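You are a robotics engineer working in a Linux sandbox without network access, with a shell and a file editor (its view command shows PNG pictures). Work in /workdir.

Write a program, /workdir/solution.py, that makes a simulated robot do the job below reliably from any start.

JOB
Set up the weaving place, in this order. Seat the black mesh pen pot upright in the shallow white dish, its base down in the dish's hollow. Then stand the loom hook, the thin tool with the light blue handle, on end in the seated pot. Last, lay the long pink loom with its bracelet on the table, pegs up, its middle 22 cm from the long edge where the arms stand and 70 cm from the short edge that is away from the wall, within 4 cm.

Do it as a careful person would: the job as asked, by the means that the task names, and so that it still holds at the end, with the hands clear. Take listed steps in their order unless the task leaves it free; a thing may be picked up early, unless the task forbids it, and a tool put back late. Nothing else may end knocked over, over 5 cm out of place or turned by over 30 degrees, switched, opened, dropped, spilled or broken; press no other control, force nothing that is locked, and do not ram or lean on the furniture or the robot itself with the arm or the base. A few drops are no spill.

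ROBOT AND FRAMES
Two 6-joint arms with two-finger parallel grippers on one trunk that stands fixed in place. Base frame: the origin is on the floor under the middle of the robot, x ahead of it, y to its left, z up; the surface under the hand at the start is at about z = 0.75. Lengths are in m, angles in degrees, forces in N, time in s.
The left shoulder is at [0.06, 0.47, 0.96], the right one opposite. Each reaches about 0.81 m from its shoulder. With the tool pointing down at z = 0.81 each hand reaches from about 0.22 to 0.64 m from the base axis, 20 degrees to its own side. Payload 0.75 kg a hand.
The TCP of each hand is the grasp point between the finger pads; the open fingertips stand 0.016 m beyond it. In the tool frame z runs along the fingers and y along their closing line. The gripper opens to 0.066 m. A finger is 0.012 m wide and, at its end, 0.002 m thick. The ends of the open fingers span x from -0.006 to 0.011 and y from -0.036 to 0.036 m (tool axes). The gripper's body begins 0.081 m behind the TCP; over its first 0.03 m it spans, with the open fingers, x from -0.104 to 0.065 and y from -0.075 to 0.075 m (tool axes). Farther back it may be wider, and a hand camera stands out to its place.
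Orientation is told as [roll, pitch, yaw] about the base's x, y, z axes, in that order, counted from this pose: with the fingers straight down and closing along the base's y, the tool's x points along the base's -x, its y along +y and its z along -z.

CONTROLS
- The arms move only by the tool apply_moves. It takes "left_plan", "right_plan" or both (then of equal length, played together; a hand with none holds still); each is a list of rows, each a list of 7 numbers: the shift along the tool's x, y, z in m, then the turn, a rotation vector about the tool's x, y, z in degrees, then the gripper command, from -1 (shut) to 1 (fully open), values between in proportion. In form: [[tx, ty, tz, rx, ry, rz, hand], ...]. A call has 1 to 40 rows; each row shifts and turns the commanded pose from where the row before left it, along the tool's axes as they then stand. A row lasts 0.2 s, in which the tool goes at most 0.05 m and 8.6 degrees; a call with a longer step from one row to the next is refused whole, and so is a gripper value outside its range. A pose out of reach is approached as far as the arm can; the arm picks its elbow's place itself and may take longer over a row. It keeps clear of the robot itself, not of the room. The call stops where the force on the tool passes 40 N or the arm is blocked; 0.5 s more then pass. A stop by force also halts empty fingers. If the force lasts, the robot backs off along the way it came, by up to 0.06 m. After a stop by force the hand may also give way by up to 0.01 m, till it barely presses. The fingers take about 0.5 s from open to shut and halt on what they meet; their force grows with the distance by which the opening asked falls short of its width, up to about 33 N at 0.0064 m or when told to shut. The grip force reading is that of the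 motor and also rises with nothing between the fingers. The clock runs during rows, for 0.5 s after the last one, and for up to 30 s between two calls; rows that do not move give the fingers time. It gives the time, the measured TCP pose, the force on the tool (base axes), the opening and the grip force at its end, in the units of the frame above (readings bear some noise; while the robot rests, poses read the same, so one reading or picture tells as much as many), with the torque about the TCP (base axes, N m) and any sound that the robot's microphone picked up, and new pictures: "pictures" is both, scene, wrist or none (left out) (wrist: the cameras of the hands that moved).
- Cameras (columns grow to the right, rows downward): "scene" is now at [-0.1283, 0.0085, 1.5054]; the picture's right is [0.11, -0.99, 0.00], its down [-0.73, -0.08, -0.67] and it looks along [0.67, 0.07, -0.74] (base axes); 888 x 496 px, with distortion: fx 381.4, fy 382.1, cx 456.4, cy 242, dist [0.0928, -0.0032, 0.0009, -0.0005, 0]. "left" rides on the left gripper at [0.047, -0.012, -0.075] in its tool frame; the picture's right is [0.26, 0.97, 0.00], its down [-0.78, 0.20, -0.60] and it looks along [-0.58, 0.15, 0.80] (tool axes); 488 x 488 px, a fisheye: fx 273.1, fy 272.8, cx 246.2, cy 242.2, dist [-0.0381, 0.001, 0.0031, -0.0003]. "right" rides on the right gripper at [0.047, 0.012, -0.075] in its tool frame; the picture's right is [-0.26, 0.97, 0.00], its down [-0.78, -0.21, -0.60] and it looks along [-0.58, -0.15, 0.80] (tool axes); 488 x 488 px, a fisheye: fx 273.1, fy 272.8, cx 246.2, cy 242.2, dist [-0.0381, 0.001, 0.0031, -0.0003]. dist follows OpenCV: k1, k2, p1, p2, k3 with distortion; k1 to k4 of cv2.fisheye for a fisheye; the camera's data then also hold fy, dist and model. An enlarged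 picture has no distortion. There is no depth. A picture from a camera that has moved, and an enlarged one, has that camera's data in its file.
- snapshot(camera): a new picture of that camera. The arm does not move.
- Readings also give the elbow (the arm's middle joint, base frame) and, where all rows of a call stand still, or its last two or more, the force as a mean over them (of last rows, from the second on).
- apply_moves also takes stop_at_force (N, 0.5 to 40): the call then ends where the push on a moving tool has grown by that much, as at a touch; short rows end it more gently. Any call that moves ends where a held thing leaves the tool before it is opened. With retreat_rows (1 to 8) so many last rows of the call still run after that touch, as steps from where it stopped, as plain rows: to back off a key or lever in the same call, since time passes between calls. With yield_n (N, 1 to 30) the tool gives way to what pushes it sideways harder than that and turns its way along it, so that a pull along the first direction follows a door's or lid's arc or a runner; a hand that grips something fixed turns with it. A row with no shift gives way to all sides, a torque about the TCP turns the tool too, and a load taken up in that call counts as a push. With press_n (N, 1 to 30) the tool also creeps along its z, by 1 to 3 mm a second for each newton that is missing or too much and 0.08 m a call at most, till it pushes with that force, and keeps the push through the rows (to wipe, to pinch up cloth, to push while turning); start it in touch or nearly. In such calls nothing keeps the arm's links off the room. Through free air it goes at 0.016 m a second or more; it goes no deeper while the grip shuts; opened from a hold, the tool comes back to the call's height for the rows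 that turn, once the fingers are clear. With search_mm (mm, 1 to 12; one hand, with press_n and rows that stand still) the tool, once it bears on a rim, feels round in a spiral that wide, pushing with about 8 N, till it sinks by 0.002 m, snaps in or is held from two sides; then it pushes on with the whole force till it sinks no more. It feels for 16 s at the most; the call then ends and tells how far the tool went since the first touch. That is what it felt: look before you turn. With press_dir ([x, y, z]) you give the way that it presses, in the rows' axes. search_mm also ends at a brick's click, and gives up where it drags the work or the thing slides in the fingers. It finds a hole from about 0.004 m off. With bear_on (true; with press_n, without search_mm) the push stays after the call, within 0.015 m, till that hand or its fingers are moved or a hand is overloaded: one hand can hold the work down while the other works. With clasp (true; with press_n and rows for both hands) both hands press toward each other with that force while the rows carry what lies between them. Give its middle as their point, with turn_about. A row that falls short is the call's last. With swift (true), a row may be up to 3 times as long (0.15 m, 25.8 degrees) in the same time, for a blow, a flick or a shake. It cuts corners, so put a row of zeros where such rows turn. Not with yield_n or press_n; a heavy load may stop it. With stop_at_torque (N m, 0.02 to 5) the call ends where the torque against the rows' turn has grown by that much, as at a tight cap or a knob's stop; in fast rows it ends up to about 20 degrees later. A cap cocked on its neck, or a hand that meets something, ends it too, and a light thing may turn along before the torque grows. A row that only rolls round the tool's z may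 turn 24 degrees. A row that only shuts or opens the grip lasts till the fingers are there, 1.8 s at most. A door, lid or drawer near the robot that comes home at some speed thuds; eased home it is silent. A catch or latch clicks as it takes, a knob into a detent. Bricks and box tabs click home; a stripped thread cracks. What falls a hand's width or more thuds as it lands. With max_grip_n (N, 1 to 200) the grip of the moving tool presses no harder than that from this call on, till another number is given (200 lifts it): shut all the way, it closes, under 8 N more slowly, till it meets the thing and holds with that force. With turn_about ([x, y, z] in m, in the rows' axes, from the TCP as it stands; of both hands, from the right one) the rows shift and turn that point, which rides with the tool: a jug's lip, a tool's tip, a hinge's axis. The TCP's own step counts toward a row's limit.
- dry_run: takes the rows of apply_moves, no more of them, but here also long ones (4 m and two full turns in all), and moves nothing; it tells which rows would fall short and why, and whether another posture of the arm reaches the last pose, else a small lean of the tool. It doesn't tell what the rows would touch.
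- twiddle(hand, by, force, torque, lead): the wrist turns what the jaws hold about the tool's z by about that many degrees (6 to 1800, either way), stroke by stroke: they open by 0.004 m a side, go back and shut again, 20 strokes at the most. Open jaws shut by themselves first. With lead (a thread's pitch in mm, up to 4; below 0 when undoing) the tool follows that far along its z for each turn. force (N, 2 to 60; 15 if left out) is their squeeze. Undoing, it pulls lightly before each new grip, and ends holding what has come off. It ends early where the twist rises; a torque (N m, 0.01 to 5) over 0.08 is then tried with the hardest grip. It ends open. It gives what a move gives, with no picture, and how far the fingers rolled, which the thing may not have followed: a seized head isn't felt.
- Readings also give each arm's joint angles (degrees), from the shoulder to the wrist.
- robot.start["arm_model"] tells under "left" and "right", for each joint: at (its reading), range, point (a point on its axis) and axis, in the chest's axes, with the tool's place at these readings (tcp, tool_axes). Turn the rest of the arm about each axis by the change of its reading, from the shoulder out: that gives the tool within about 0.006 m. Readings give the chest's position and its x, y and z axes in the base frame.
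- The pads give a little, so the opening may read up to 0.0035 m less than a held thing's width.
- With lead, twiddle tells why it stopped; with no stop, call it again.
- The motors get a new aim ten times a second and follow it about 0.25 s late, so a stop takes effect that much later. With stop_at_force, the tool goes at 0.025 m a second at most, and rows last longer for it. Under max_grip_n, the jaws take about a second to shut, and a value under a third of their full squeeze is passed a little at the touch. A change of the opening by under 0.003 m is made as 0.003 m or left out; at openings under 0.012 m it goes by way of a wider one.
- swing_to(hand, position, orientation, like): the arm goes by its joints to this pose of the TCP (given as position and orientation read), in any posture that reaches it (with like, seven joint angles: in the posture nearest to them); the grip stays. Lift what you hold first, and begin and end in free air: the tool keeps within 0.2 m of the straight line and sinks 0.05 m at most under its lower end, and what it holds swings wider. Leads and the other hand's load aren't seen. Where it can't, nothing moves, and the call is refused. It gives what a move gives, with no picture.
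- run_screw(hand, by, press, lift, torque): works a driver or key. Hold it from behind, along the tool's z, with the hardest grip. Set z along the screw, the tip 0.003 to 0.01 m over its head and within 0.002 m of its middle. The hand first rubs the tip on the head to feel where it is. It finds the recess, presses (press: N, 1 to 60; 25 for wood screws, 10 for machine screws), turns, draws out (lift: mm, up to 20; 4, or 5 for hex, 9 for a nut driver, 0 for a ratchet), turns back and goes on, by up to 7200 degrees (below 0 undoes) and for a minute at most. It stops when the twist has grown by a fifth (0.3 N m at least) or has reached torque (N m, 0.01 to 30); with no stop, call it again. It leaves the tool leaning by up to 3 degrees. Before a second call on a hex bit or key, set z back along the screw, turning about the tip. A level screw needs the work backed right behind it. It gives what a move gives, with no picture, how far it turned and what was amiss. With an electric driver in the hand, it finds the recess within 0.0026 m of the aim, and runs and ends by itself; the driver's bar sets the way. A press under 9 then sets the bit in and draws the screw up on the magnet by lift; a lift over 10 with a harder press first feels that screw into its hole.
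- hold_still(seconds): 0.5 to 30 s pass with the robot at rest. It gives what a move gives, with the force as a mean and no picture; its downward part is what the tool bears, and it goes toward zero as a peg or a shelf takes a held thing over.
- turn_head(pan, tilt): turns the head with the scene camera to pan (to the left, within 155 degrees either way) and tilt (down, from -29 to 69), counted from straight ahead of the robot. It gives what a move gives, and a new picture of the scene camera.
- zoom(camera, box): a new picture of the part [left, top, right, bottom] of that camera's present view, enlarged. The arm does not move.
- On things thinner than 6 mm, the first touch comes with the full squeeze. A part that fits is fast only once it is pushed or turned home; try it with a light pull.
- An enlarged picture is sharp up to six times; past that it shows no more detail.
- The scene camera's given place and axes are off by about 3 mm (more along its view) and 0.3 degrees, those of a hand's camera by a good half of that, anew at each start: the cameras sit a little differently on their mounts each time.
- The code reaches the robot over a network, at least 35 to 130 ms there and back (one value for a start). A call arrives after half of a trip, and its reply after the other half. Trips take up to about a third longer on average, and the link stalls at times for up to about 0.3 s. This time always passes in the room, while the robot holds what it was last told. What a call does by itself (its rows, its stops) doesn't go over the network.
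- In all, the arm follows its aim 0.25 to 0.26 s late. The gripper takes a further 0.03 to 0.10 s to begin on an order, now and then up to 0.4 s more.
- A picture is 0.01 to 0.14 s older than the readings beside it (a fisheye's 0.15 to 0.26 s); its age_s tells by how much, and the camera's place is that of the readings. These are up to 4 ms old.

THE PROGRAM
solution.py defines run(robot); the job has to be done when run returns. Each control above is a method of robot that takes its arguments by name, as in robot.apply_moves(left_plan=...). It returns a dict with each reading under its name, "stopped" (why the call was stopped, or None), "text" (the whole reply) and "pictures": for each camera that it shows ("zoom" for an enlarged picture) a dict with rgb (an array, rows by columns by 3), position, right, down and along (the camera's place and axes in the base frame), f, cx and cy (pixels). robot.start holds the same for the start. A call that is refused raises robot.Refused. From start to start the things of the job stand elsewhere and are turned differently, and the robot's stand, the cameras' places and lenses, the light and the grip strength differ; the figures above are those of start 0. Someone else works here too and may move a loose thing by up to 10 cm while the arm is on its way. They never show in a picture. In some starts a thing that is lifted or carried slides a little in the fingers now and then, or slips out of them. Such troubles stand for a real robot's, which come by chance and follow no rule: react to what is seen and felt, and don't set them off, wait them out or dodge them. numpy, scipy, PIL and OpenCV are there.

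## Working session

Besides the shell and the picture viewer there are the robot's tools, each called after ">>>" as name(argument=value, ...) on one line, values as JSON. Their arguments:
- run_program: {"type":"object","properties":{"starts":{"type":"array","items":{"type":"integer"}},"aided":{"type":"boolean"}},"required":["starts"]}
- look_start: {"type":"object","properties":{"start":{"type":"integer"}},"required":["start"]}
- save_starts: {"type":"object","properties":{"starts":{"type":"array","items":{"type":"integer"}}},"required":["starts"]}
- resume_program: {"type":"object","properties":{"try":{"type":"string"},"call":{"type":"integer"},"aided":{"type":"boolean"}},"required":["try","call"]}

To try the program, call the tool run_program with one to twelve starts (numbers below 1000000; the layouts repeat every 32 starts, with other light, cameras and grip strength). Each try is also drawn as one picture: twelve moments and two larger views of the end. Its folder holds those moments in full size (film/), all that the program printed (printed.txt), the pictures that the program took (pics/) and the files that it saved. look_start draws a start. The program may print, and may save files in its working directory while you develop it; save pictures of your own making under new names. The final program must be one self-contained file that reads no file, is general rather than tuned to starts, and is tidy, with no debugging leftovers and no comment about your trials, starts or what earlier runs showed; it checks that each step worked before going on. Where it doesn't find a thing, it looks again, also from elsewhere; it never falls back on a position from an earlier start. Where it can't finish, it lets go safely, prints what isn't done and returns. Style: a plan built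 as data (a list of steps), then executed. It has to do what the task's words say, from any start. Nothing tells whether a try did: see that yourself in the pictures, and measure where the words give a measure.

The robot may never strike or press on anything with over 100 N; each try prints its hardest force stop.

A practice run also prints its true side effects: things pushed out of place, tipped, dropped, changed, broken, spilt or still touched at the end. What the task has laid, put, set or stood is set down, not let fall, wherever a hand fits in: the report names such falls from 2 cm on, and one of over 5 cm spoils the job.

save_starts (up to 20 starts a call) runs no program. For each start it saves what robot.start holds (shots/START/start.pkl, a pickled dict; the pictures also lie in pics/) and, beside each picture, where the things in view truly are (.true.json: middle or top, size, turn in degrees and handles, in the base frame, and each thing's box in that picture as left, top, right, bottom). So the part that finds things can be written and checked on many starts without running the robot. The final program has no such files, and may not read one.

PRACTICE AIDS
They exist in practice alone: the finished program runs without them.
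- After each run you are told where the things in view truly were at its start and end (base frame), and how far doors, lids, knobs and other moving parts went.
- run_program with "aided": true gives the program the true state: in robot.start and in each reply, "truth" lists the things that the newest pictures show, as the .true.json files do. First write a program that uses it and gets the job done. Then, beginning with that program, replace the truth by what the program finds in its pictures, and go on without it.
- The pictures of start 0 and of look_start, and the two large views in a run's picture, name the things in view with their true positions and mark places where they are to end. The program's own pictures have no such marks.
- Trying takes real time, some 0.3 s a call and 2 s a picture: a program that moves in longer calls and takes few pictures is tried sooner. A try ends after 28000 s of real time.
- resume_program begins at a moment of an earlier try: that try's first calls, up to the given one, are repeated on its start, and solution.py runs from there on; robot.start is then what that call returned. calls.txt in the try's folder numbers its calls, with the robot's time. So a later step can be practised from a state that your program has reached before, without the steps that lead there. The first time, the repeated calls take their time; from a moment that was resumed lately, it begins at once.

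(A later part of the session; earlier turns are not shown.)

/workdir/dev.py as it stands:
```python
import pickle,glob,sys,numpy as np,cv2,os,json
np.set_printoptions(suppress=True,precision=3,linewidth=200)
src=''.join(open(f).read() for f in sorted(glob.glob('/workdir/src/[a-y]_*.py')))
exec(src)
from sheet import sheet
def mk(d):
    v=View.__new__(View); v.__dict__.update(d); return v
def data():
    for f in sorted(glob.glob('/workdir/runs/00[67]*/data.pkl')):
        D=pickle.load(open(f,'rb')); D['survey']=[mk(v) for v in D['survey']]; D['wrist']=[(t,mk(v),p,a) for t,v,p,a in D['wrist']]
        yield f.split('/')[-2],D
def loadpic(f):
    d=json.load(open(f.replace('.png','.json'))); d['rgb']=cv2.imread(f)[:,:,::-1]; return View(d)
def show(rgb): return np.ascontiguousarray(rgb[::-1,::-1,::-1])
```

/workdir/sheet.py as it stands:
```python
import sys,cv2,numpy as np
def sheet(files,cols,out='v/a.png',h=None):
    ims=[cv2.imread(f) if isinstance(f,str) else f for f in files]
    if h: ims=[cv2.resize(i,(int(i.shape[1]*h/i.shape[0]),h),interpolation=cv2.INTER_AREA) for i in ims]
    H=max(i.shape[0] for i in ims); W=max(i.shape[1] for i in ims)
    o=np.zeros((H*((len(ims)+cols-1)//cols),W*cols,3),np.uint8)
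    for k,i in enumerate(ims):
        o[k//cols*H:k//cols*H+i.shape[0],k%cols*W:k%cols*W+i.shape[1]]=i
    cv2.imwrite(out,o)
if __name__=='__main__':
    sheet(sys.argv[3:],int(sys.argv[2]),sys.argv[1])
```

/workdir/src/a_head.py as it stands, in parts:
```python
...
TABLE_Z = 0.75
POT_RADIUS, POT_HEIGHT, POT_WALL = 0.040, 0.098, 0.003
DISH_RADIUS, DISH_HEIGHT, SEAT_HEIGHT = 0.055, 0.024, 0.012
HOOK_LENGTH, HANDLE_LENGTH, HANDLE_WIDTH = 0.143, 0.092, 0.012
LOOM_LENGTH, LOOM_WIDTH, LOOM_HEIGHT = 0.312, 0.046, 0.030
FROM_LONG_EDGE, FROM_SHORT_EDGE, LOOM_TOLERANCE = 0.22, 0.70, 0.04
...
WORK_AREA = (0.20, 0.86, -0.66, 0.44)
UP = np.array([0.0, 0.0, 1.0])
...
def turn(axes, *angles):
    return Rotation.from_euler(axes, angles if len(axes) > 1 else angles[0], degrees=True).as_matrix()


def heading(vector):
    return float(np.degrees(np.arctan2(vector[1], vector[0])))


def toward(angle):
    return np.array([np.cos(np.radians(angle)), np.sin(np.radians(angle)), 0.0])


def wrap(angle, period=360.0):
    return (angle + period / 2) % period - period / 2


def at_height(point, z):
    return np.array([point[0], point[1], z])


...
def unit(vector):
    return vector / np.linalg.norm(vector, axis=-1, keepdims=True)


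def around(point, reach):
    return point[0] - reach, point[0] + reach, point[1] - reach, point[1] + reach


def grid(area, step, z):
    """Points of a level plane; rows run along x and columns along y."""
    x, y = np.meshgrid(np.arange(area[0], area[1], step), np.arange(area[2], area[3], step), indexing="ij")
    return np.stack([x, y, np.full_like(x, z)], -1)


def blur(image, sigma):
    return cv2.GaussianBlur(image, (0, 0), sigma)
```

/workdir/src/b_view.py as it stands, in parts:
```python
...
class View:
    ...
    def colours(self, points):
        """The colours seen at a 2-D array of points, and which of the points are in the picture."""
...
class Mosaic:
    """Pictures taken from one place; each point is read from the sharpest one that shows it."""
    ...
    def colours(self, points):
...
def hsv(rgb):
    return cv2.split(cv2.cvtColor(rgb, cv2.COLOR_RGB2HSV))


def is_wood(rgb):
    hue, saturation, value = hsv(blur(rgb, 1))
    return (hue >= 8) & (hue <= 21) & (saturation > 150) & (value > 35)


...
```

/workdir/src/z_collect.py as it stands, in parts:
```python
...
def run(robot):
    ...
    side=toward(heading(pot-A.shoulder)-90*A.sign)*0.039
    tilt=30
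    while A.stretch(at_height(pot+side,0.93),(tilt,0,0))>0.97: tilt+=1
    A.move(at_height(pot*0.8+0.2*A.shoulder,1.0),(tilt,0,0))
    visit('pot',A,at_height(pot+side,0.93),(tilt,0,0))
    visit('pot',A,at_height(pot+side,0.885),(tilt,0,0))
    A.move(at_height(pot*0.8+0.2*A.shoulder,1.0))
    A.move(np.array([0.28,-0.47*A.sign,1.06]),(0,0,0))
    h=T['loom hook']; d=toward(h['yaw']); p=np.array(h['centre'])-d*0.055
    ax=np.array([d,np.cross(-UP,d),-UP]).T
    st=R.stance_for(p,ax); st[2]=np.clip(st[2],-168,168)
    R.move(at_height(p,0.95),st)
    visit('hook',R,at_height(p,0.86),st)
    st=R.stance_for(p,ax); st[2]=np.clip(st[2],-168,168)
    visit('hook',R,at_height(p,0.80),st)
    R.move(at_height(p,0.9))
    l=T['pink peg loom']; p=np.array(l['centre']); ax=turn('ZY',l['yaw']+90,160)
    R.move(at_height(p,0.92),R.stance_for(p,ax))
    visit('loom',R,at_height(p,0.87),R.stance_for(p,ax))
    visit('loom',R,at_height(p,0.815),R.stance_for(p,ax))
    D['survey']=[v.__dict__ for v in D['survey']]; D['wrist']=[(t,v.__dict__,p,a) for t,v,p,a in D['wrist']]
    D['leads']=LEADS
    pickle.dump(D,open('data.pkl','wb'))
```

View /workdir/v/a.png

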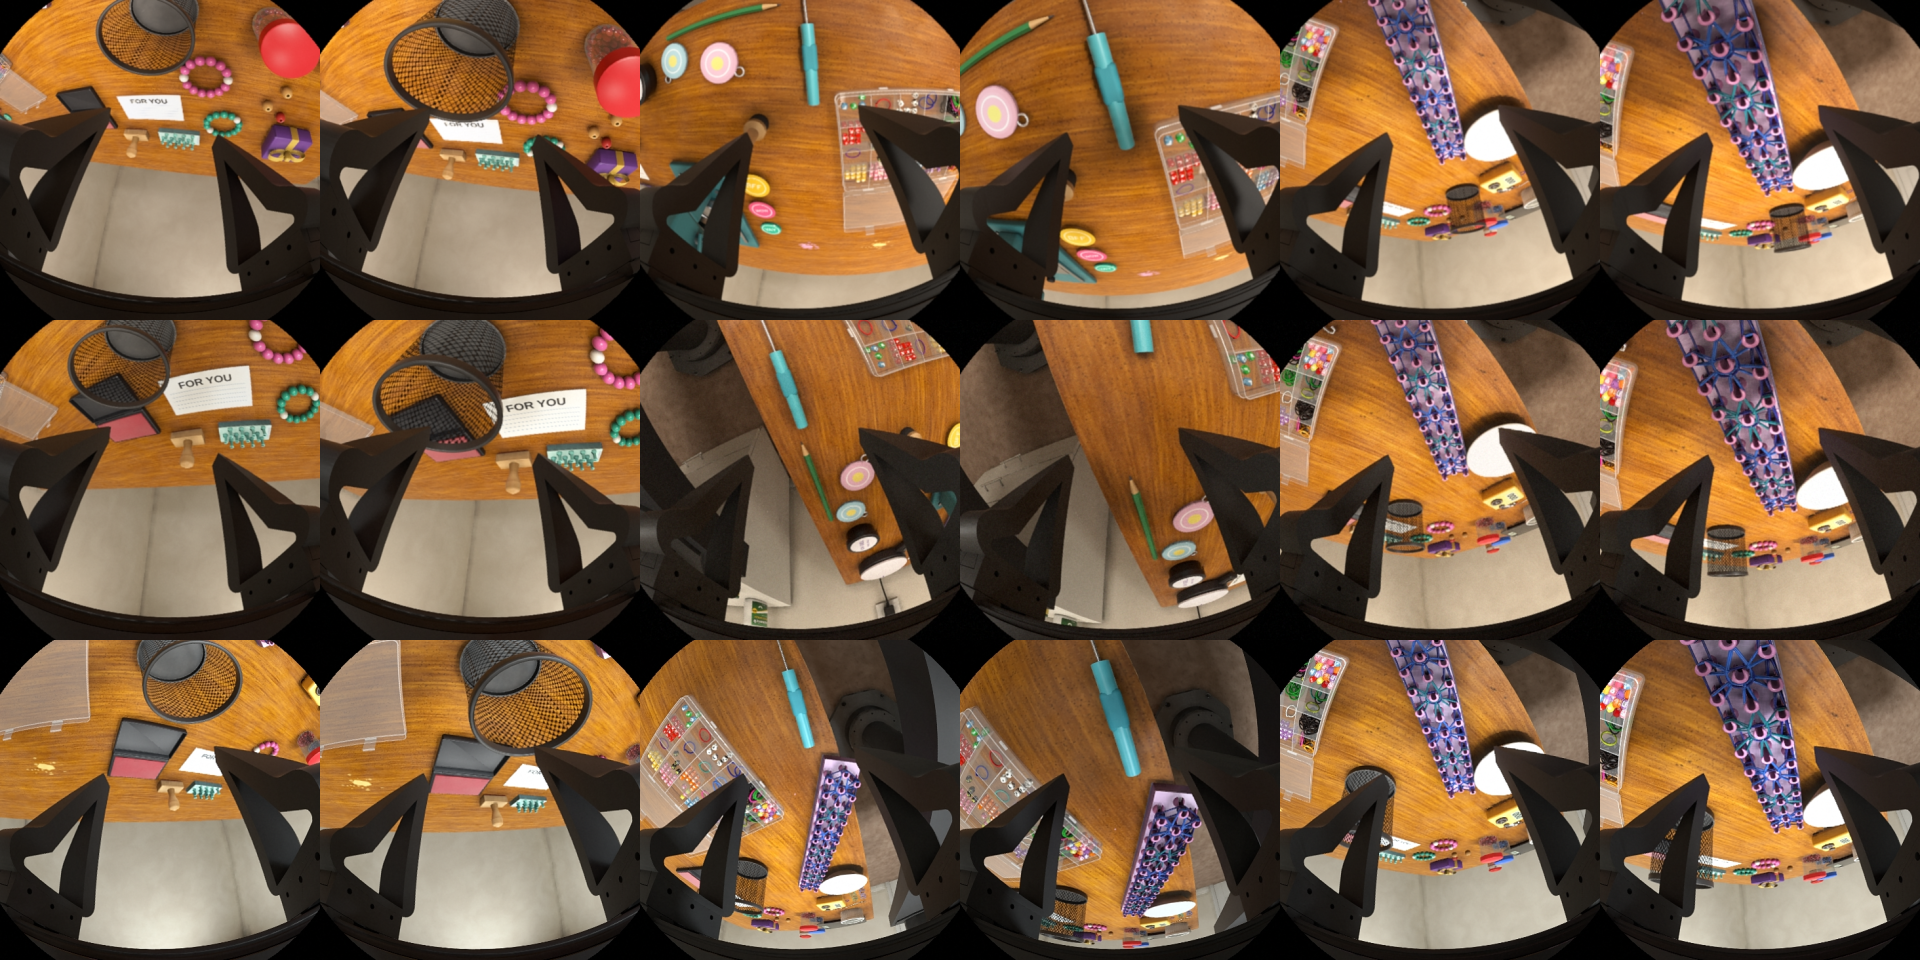

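View /workdir/v/b.png

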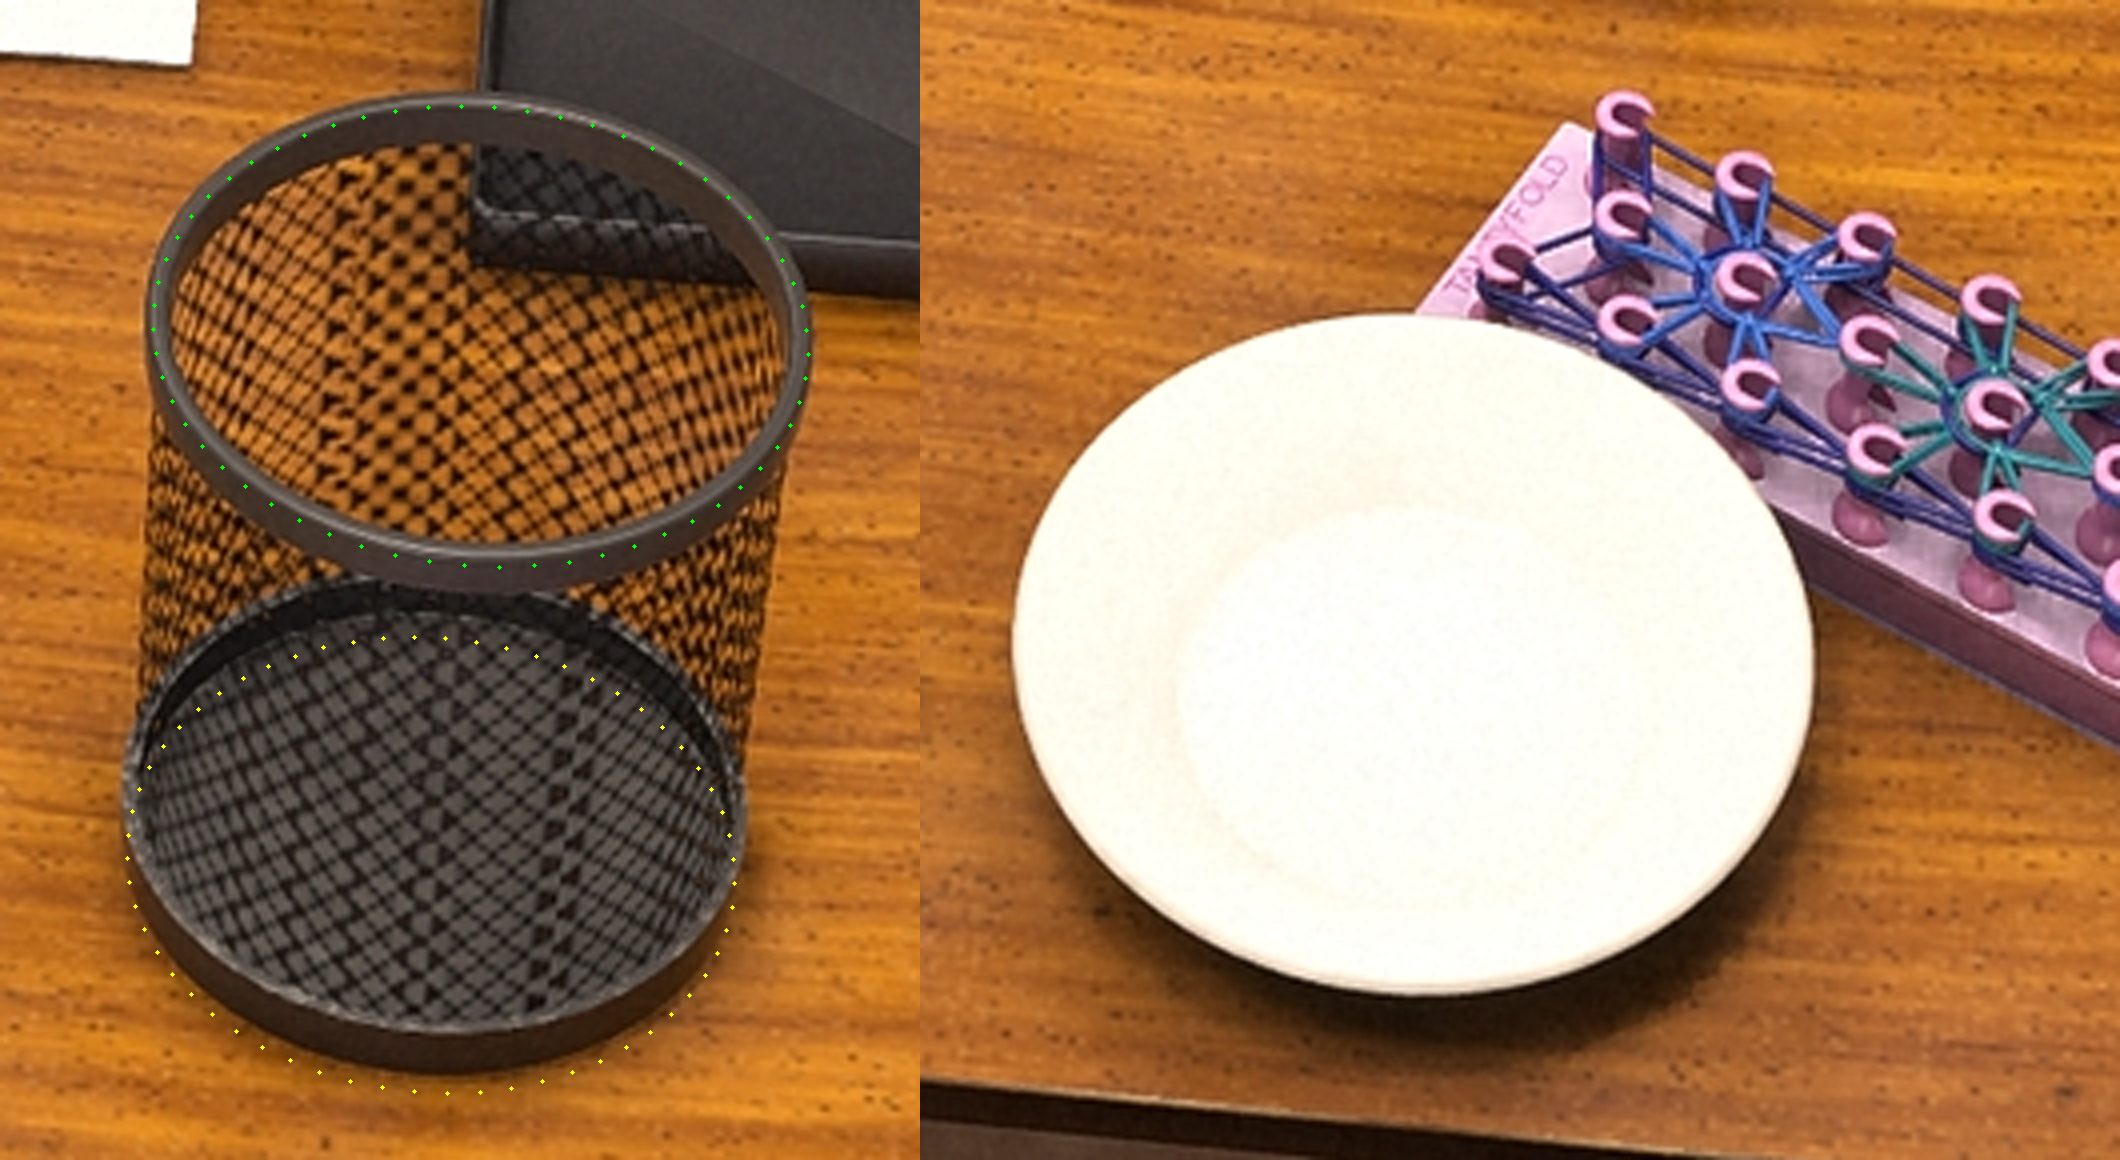

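```bash
cd /workdir; cat > src/c_find.py <<'EOF'
# ---------------------------------------------------------------- finding things

Pot = namedtuple("Pot", "foot axis")  # the middle of its underside, and the way to its rim
Bar = namedtuple("Bar", "point way")  # hook: butt and way to the tip; loom: middle and long way
Band = namedtuple("Band", "radius height half side")  # a circular edge: side +1 outer, -1 inner

POT_BANDS = (Band(0.0400, 0.0950, 0.0030, 1), Band(0.0377, 0.0950, 0.0030, -1), Band(0.0400, 0.0035, 0.0033, 1))
DISH_BANDS = (Band(DISH_RADIUS, DISH_HEIGHT - 0.001, 0.0007, 1),)


def ramp(value, zero, one):
    return np.clip((value.astype(np.float32) - zero) / (one - zero), 0, 1)


def wood_level(view):
    """How bright the table is in a picture; other brightnesses are judged against it."""
    rgb = (view.views[-1] if isinstance(view, Mosaic) else view).rgb[::3, ::3]
    wood = is_wood(np.ascontiguousarray(rgb))
    return float(np.median(rgb[..., 0][wood])) if wood.sum() > 50 else 170.0


def blackness(rgb, level):
    red, blue = rgb[..., 0].astype(np.float32), rgb[..., 2]
    return ramp((red + 0.7 * np.maximum(red - blue, 0)) / level, 0.95, 0.5)


def whiteness(rgb, level):
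    _, saturation, value = hsv(rgb)
    green_lack = (rgb[..., 2].astype(np.float32) - rgb[..., 1]) / np.maximum(value, 1)
    return ramp(saturation, 130, 50) * ramp(value / level, 0.3, 0.6) * ramp(green_lack, 0.16, 0.08)


def is_handle(rgb):
    hue, saturation, value = hsv(rgb)
    return (hue >= 78) & (hue <= 102) & (saturation > 60) & (value > 35)


def is_loom(rgb):
    green, blue = rgb[..., 1].astype(np.float32), rgb[..., 2].astype(np.float32)
    return (blue > 1.1 * green + 3) & (blue > 0.5 * rgb[..., 0]) & (hsv(rgb)[1] > 35)


def ring_means(view, area, z, quality, rings, step=0.002):
    """For each place in the area, the mean quality in rings around it, at the height z."""
    pad = int(max(outer for _, outer in rings) / step) + 1
    points = grid(np.add(area, np.array([-1, 1, -1, 1]) * pad * step), step, z)
    rgb, seen = view.colours(points)
    seen = seen.astype(np.float32)
    value = quality(rgb, wood_level(view)) * seen
    radius, means = step * np.hypot(*np.mgrid[-pad:pad + 1, -pad:pad + 1]), []
    for inner, outer in rings:
        kernel = ramp(np.abs(radius - (inner + outer) / 2), (outer - inner + step) / 2, (outer - inner - step) / 2)
        kernel /= kernel.sum()
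        mean = cv2.filter2D(value, -1, kernel) / np.maximum(cv2.filter2D(seen, -1, kernel), 0.5)
        means.append(mean[pad:-pad, pad:-pad])
    return points[pad:-pad, pad:-pad], means


def best_places(points, score, count):
    score = score.copy()
    for _ in range(count):
        place = points.reshape(-1, 3)[score.argmax()]
        yield place, score.max()
        score[np.linalg.norm(points - place, axis=-1) < 0.025] = -np.inf


def fit_round(views, bands, quality, foot, axis, stiffness, reaches=(0.006, 0.003, 0.0015)):
    """Fit a round thing's circular edges to pictures.

    The stiffness holds the foot's x, y, z and the axis to their first values. Gives the foot, the
    axis and for each band the part of its edge that was found.
    """
    angles = np.radians(np.arange(0, 360, 5.0))[:, None]
    east = unit(np.cross([0.1, 1, 0], axis))
    north, levels = np.cross(axis, east), [wood_level(view) for view in views]

    def edge(change, band, eye):
        tip = Rotation.from_rotvec(change[3] * east + change[4] * north)
        up, out = tip.apply(axis), tip.apply(np.cos(angles) * east + np.sin(angles) * north)
        points, tangent = foot + change[:3] + band.height * up + band.radius * out, np.cross(up, out)
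        normal = unit(np.cross(tangent, points - eye))
        normal *= band.side * np.sign((normal * out).sum(1, keepdims=True))
        return points + band.half * np.sign(normal @ up)[:, None] * up, normal, tangent

    change, step, half = np.zeros(5), 0.00025, 6
    for reach in reaches:
        offsets, found = np.arange(-reach - half * step, reach + (half + 0.5) * step, step), []
        for view, level in zip(views, levels):
            for band in bands:
                points, normal, tangent = edge(change, band, view.position)
                line = points[:, None] + offsets[:, None] * normal[:, None]
                samples = [view.colours(line + along * tangent[:, None]) for along in (-0.0012, 0, 0.0012)]
                profile = np.mean([quality(rgb, level) for rgb, _ in samples], axis=0)
                fall = cv2.filter2D(profile, -1, -np.sin(np.linspace(-np.pi, np.pi, 2 * half + 1))[None] / 3.73)
                fall = fall[:, half:-half]
                strong = (fall.max(1) > 0.2) & samples[1][1].all(1)
                found.append((band, view.position, line[np.arange(len(line)), half + fall.argmax(1)], normal, strong))

        def gaps(c):
            return [1000 * ((edge(c, band, eye)[0] - spots) * normal).sum(1)[strong]
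                    for band, eye, spots, normal, strong in found]

        change = least_squares(lambda c: np.concatenate(gaps(c) + [c * stiffness]), change, loss="cauchy",
                               f_scale=200 * reach, x_scale=[0.001] * 3 + [0.01] * 2, max_nfev=25).x
    parts = np.reshape([(np.abs(gap) < 0.8).sum() / len(angles) for gap in gaps(change)], (len(views), -1))
    return foot + change[:3], Rotation.from_rotvec(change[3] * east + change[4] * north).apply(axis), parts.max(0)


ON_TABLE = np.array([0, 0, 1e5, 1e4, 1e4])


def find_dish(view, area=WORK_AREA):
    """The middle of the dish's underside."""
    points, (rim, beyond) = ring_means(view, area, TABLE_Z + DISH_HEIGHT, whiteness, ((0.046, 0.053), (0.058, 0.064)))
    fits = [fit_round([view], DISH_BANDS, whiteness, at_height(place, TABLE_Z), UP, ON_TABLE)
            for place, score in best_places(points, rim - beyond, 3) if score > 0.25]
    fits = [fit for fit in fits if fit[2][0] > 0.4]
    return max(fits, key=lambda fit: fit[2][0])[0] if fits else None


def find_pot(view, area=WORK_AREA, floor=TABLE_Z):
    """The pot, if it stands about upright at this height."""
    points, (inside, rim, outside) = ring_means(view, area, floor + POT_HEIGHT - 0.003, blackness,
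                                                ((0.028, 0.033), (0.037, 0.040), (0.044, 0.049)))
    _, (base, beyond) = ring_means(view, area, floor + 0.004, blackness, ((0.030, 0.038), (0.044, 0.052)))
    score = rim - (inside + outside) / 2 + 0.5 * cv2.dilate(base - beyond, np.ones((9, 9), np.uint8))
    for place, height in best_places(points, score, 3):
        if height > 0.25:
            foot, axis, parts = fit_round([view], POT_BANDS, blackness, at_height(place, floor), UP,
                                          np.array([0, 0, 1e4, 10, 10]), (0.008, 0.005, 0.003, 0.0015))
            if parts[0] + parts[1] > 0.7 and parts[2] > 0.15 and axis[2] > 0.93:
                return Pot(foot, axis)
    return None


def long_axis(points):
    """Middle, way, length and width of a set of points that fills a strip."""
    middle = points.mean(0)
    _, spread, ways = np.linalg.svd(points - middle, full_matrices=False)
    low, high = np.percentile((points - middle) @ ways[0], [0.5, 99.5])
    return middle + ways[0] * (low + high) / 2, ways[0], (high - low) / 0.99, spread[1] * np.sqrt(12 / len(points))


def handles(view, points):
    """The light blue strips that a picture shows on a plane of points, longest first."""
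    mask = cv2.morphologyEx(is_handle(view.colours(points)[0]).astype(np.uint8), cv2.MORPH_OPEN, np.ones((4, 4)))
    count, labels, stats, _ = cv2.connectedComponentsWithStats(cv2.morphologyEx(mask, cv2.MORPH_CLOSE, np.ones((4, 4))))
    strips = [long_axis(points[labels == k]) for k in range(1, count) if stats[k, cv2.CC_STAT_AREA] > 200]
    return sorted((strip for strip in strips if 0.007 < strip[3] < 0.02), key=lambda strip: -strip[2])


def find_hook(view, area=WORK_AREA, expected=None):
    """The hook lying on the table. Its tip is at the end that the shaft and the dark grip are nearer to."""
    for middle, way, length, _ in handles(view, grid(area, 0.001, TABLE_Z + HANDLE_WIDTH / 2)):
        if not 0.85 < length / HANDLE_LENGTH < 1.2:
            continue

        def strip(start, end, aside):
            along, across = np.meshgrid(np.linspace(start, end, 40), aside)
            rgb, seen = view.colours(middle + along[..., None] * way + across[..., None] * np.cross(UP, way))
            return np.array(hsv(rgb), np.float32), seen

        def tipward(sign):
            (_, saturation, _), seen = strip(sign * 0.052, sign * 0.088, np.linspace(-0.006, 0.006, 25))
            across = np.median(saturation, axis=1)
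            shaft = (min(across[:4].mean(), across[-4:].mean()) - across[7:-7].min()) / 80 if seen.all() else 0.3
            shade = np.log(strip(sign * 0.012, sign * 0.021, np.linspace(-0.004, 0.004, 9))[0][2].mean() + 1)
            return np.clip(shaft, 0, 1) - 4 * shade

        vote = tipward(1) - tipward(-1) + (0 if expected is None else 0.5 * way @ expected.way)
        way = way if vote > 0 else -way
        return Bar(middle - way * HANDLE_LENGTH / 2, way)
    return None


def find_loom(view, area=WORK_AREA):
    """The loom lying on the table."""
    step, z = 0.002, TABLE_Z + 0.013
    points = grid(area, step, z)
    mask = cv2.morphologyEx(is_loom(view.colours(points)[0]).astype(np.uint8), cv2.MORPH_CLOSE, np.ones((5, 5)))
    coarse, reach = blur(mask.astype(np.float32), 1)[::2, ::2], int(LOOM_LENGTH / 4 / step) + 2
    offsets, guesses = 2 * step * np.moveaxis(np.mgrid[-reach:reach + 1, -reach:reach + 1], 0, -1), []
    for angle in range(0, 180, 4):
        along, across = np.abs(offsets @ toward(angle)[:2]), np.abs(offsets @ toward(angle + 90)[:2])
        kernel = ((along < LOOM_LENGTH / 2) & (across < LOOM_WIDTH / 2)).astype(np.float32)
        cover = cv2.filter2D(coarse, -1, kernel / kernel.sum(), borderType=cv2.BORDER_CONSTANT)
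        guesses.append((cover.max(), *points[::2, ::2].reshape(-1, 3)[cover.argmax(), :2], angle))
    cover, *guess = max(guesses)
    if cover < 0.75:
        return None
    # The outline seen from aside is wider than the loom; the middle of that outline is sought.
    soft = blur(mask.astype(np.float32), 3)
    along, across = np.meshgrid(np.linspace(-0.5, 0.5, 80) * LOOM_LENGTH, np.linspace(-0.5, 0.5, 15) * LOOM_WIDTH)

    def uncovered(x):
        spots = x[:2] + along[..., None] * toward(x[2])[:2] + across[..., None] * toward(x[2] + 90)[:2]
        cells = ((spots - points[0, 0, :2]) / step).astype(np.float32)
        return -cv2.remap(soft, cells[..., 1], cells[..., 0], cv2.INTER_LINEAR).mean()

    simplex = guess + np.vstack([np.zeros(3), np.diag([0.004, 0.004, 2])])
    x = minimize(uncovered, guess, method="Nelder-Mead", options={"initial_simplex": simplex, "fatol": 1e-6}).x
    return Bar(at_height(x, TABLE_Z), toward(x[2]))


def table_edge(view, start, inward, along):
    """A point on a straight edge of the table and its inward normal, searched from outside."""
    depth, spots = np.arange(0, 0.45, 0.001), []
    lines = start + along[:, None, None] * np.cross(UP, inward) + depth[:, None] * inward
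    rgb, _ = view.colours(lines)
    rgb = cv2.blur(rgb, (1, 3))
    top = is_wood(rgb) * ramp(rgb[..., 0] / wood_level(view), 0.25, 0.55)
    rise = cv2.filter2D(top, -1, np.r_[-np.ones(8), 0, np.ones(8)][None] / 8)
    crest = (rise > 0.5) & (rise == cv2.dilate(rise, np.ones((1, 15), np.uint8)))
    spots = lines[crest]
    if len(spots) < len(along) / 3:
        return None
    # The edge is the outermost long straight line along which the wood begins.
    found = []
    for angle in np.arange(-12, 12.1, 0.5):
        normal = turn("Z", angle) @ inward
        level = np.sort(spots @ normal)
        votes = np.searchsorted(level, level + 0.003) - np.searchsorted(level, level - 0.003)
        found.append((votes.max(), angle, level[votes.argmax()]))
    votes, angle, level = max(found)
    if votes < len(along) / 3:
        return None
    middle, way, _, _ = long_axis(spots[np.abs(spots @ (turn("Z", angle) @ inward) - level) < 0.004])
    normal = np.cross(UP, way)
    return middle, normal * np.sign(normal @ inward)


def find_loom_place(view):
    """Where the loom's middle belongs. The wall is at the robot's right."""
    long_edge = table_edge(view, np.array([0.18, 0, TABLE_Z]), toward(0), np.arange(-0.5, 0.55, 0.004))
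    if long_edge is None:
        return None
    corner_side = np.array([long_edge[0][0], 0.9, TABLE_Z])
    short_edge = table_edge(view, corner_side, toward(-90), np.arange(0.03, 0.55, 0.004))
    if short_edge is None:
        return None
    normals = np.array([long_edge[1][:2], short_edge[1][:2]])
    levels = [long_edge[0] @ long_edge[1] + FROM_LONG_EDGE, short_edge[0] @ short_edge[1] + FROM_SHORT_EDGE]
    return at_height(np.linalg.solve(normals, levels), TABLE_Z)


EOF
cat > t6.py <<'EOF'
from dev import *
import time
def mm(a): return np.round(1000*np.asarray(a),1)
def rep(tag,v,T,which,area=WORK_AREA):
    o=[]
    if 'd' in which:
        d=find_dish(v,area); o+=['dish',None if d is None else mm(d-T['dish']['top'])[:2]]
    if 'p' in which:
        p=find_pot(v,area); o+=['pot',None if p is None else (mm(p.foot-T['pen pot']['centre']+[0,0,.049]),np.degrees(p.axis[:2]).round(1),fit_round([v],POT_BANDS,blackness,p.foot,p.axis,ON_TABLE,(0.0015,))[2].round(2))]
    if 'h' in which:
        h=find_hook(v,area); o+=['hook',None if h is None else (mm(h.point+h.way*HOOK_LENGTH/2-T['loom hook']['centre'])[:2],round(wrap(heading(h.way)-T['loom hook']['yaw']),1))]
    if 'l' in which:
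        l=find_loom(v,area); o+=['loom',None if l is None else (mm(l.point-T['pink peg loom']['centre'])[:2],round(wrap(heading(l.way)-90-T['pink peg loom']['yaw'],180),1))]
    if 'g' in which:
        g=find_loom_place(v); o+=['goal',None if g is None else mm(g-T['craft table']['top']-[-.06,.15,0])[:2]]
    print(tag,*o,flush=True) if 0 else print(tag,' '.join(str(x) for x in o).replace('array',''))
if __name__=='__main__':
  for n,D in data():
    T=D['truth']; t0=time.time()
    rep(n,Mosaic(D['survey']),T,'dphlg')
    for t,v,p,a in D['wrist']:
        if t!='loom': rep('    '+t,v,T,t[0],around(p,0.16))
EOF
python3 t6.py
```

```text
006_start1 dish [6.1 1.7] pot (([8. , 2.6, 0. ]), ([-1.8, -0.4]), ([0.71, 0.75, 0.53])) hook (([12.7,  2.3]), -1.1) loom (([5.4, 0.2]), -2.1) goal [4.6 6.5]
    pot pot (([9.9, 2.3, 0. ]), ([-2.2,  1. ]), ([0.69, 0.6 , 0.47]))
    pot pot (([ 9.3,  1.4, -0. ]), ([-1.6,  1. ]), ([0.71, 0.83, 0.4 ]))
    hook hook (([12.2,  1.8]), -0.3)
    hook hook (([63.6,  5.2]), 179.7)
006_start4 dish [5.1 2.2] pot (([-0.6,  1.8, 10.1]), ([-2.5, -0.1]), ([0.76, 0.86, 0.65])) hook (([ 6.3, -3.8]), 0.7) loom (([4.5, 0.2]), -2.1) goal [4.1 9.3]
    pot pot (([9.8, 2.4, 2.4]), ([-1.5,  1.2]), ([0.53, 0.61, 0.42]))
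    pot pot (([8.6, 0.9, 1.2]), ([-0.8,  1.7]), ([0.67, 0.61, 0.35]))
    hook hook (([ 6.3, -3.4]), 0.3)
    hook hook None
007_start14 dish [-0.5  2.1] pot (([-1.9,  1.6,  0. ]), ([-0.4,  0.3]), ([0.6 , 0.75, 0.58])) hook (([0.6, 7.2]), 0.4) loom (([-2.3,  0.7]), -1.6) goal [-1.3  1.9]
    pot pot (([-1.3,  3. , -0. ]), ([-1. , -1.3]), ([0.71, 0.74, 0.35]))
    pot pot (([-1.2,  5. , -1.8]), ([-0.8, -1.9]), ([0.68, 0.65, 0.33]))
    hook hook (([0.4, 8.8]), 0.1)
    hook hook (([0.6, 9.2]), 0.2)
007_start20 dish [1.  1.6] pot (([-3. ,  1.4,  5.8]), ([-0.8,  0.1]), ([0.57, 0.64, 0.53])) hook (([3.1, 4.5]), 0.3) loom (([ 0.1, -0.6]), -1.6) goal [0.3 6.5]Traceback (most recent call last):
  File "/workdir/t6.py", line 22, in <module>
    if t!='loom': rep('    '+t,v,T,t[0],around(p,0.16))
                  ~~~^^^^^^^^^^^^^^^^^^^^^^^^^^^^^^^^^^
  File "/workdir/t6.py", line 9, in rep
    p=find_pot(v,area); o+=['pot',None if p is None else (mm(p.foot-T['pen pot']['centre']+[0,0,.049]),np.degrees(p.axis[:2]).round(1),fit_round([v],POT_BANDS,blackness,p.foot,p.axis,ON_TABLE,(0.0015,))[2].round(2))]
  File "<string>", line 368, in find_pot
ValueError: operands could not be broadcast together with shapes (161,161) (161,160) 
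```

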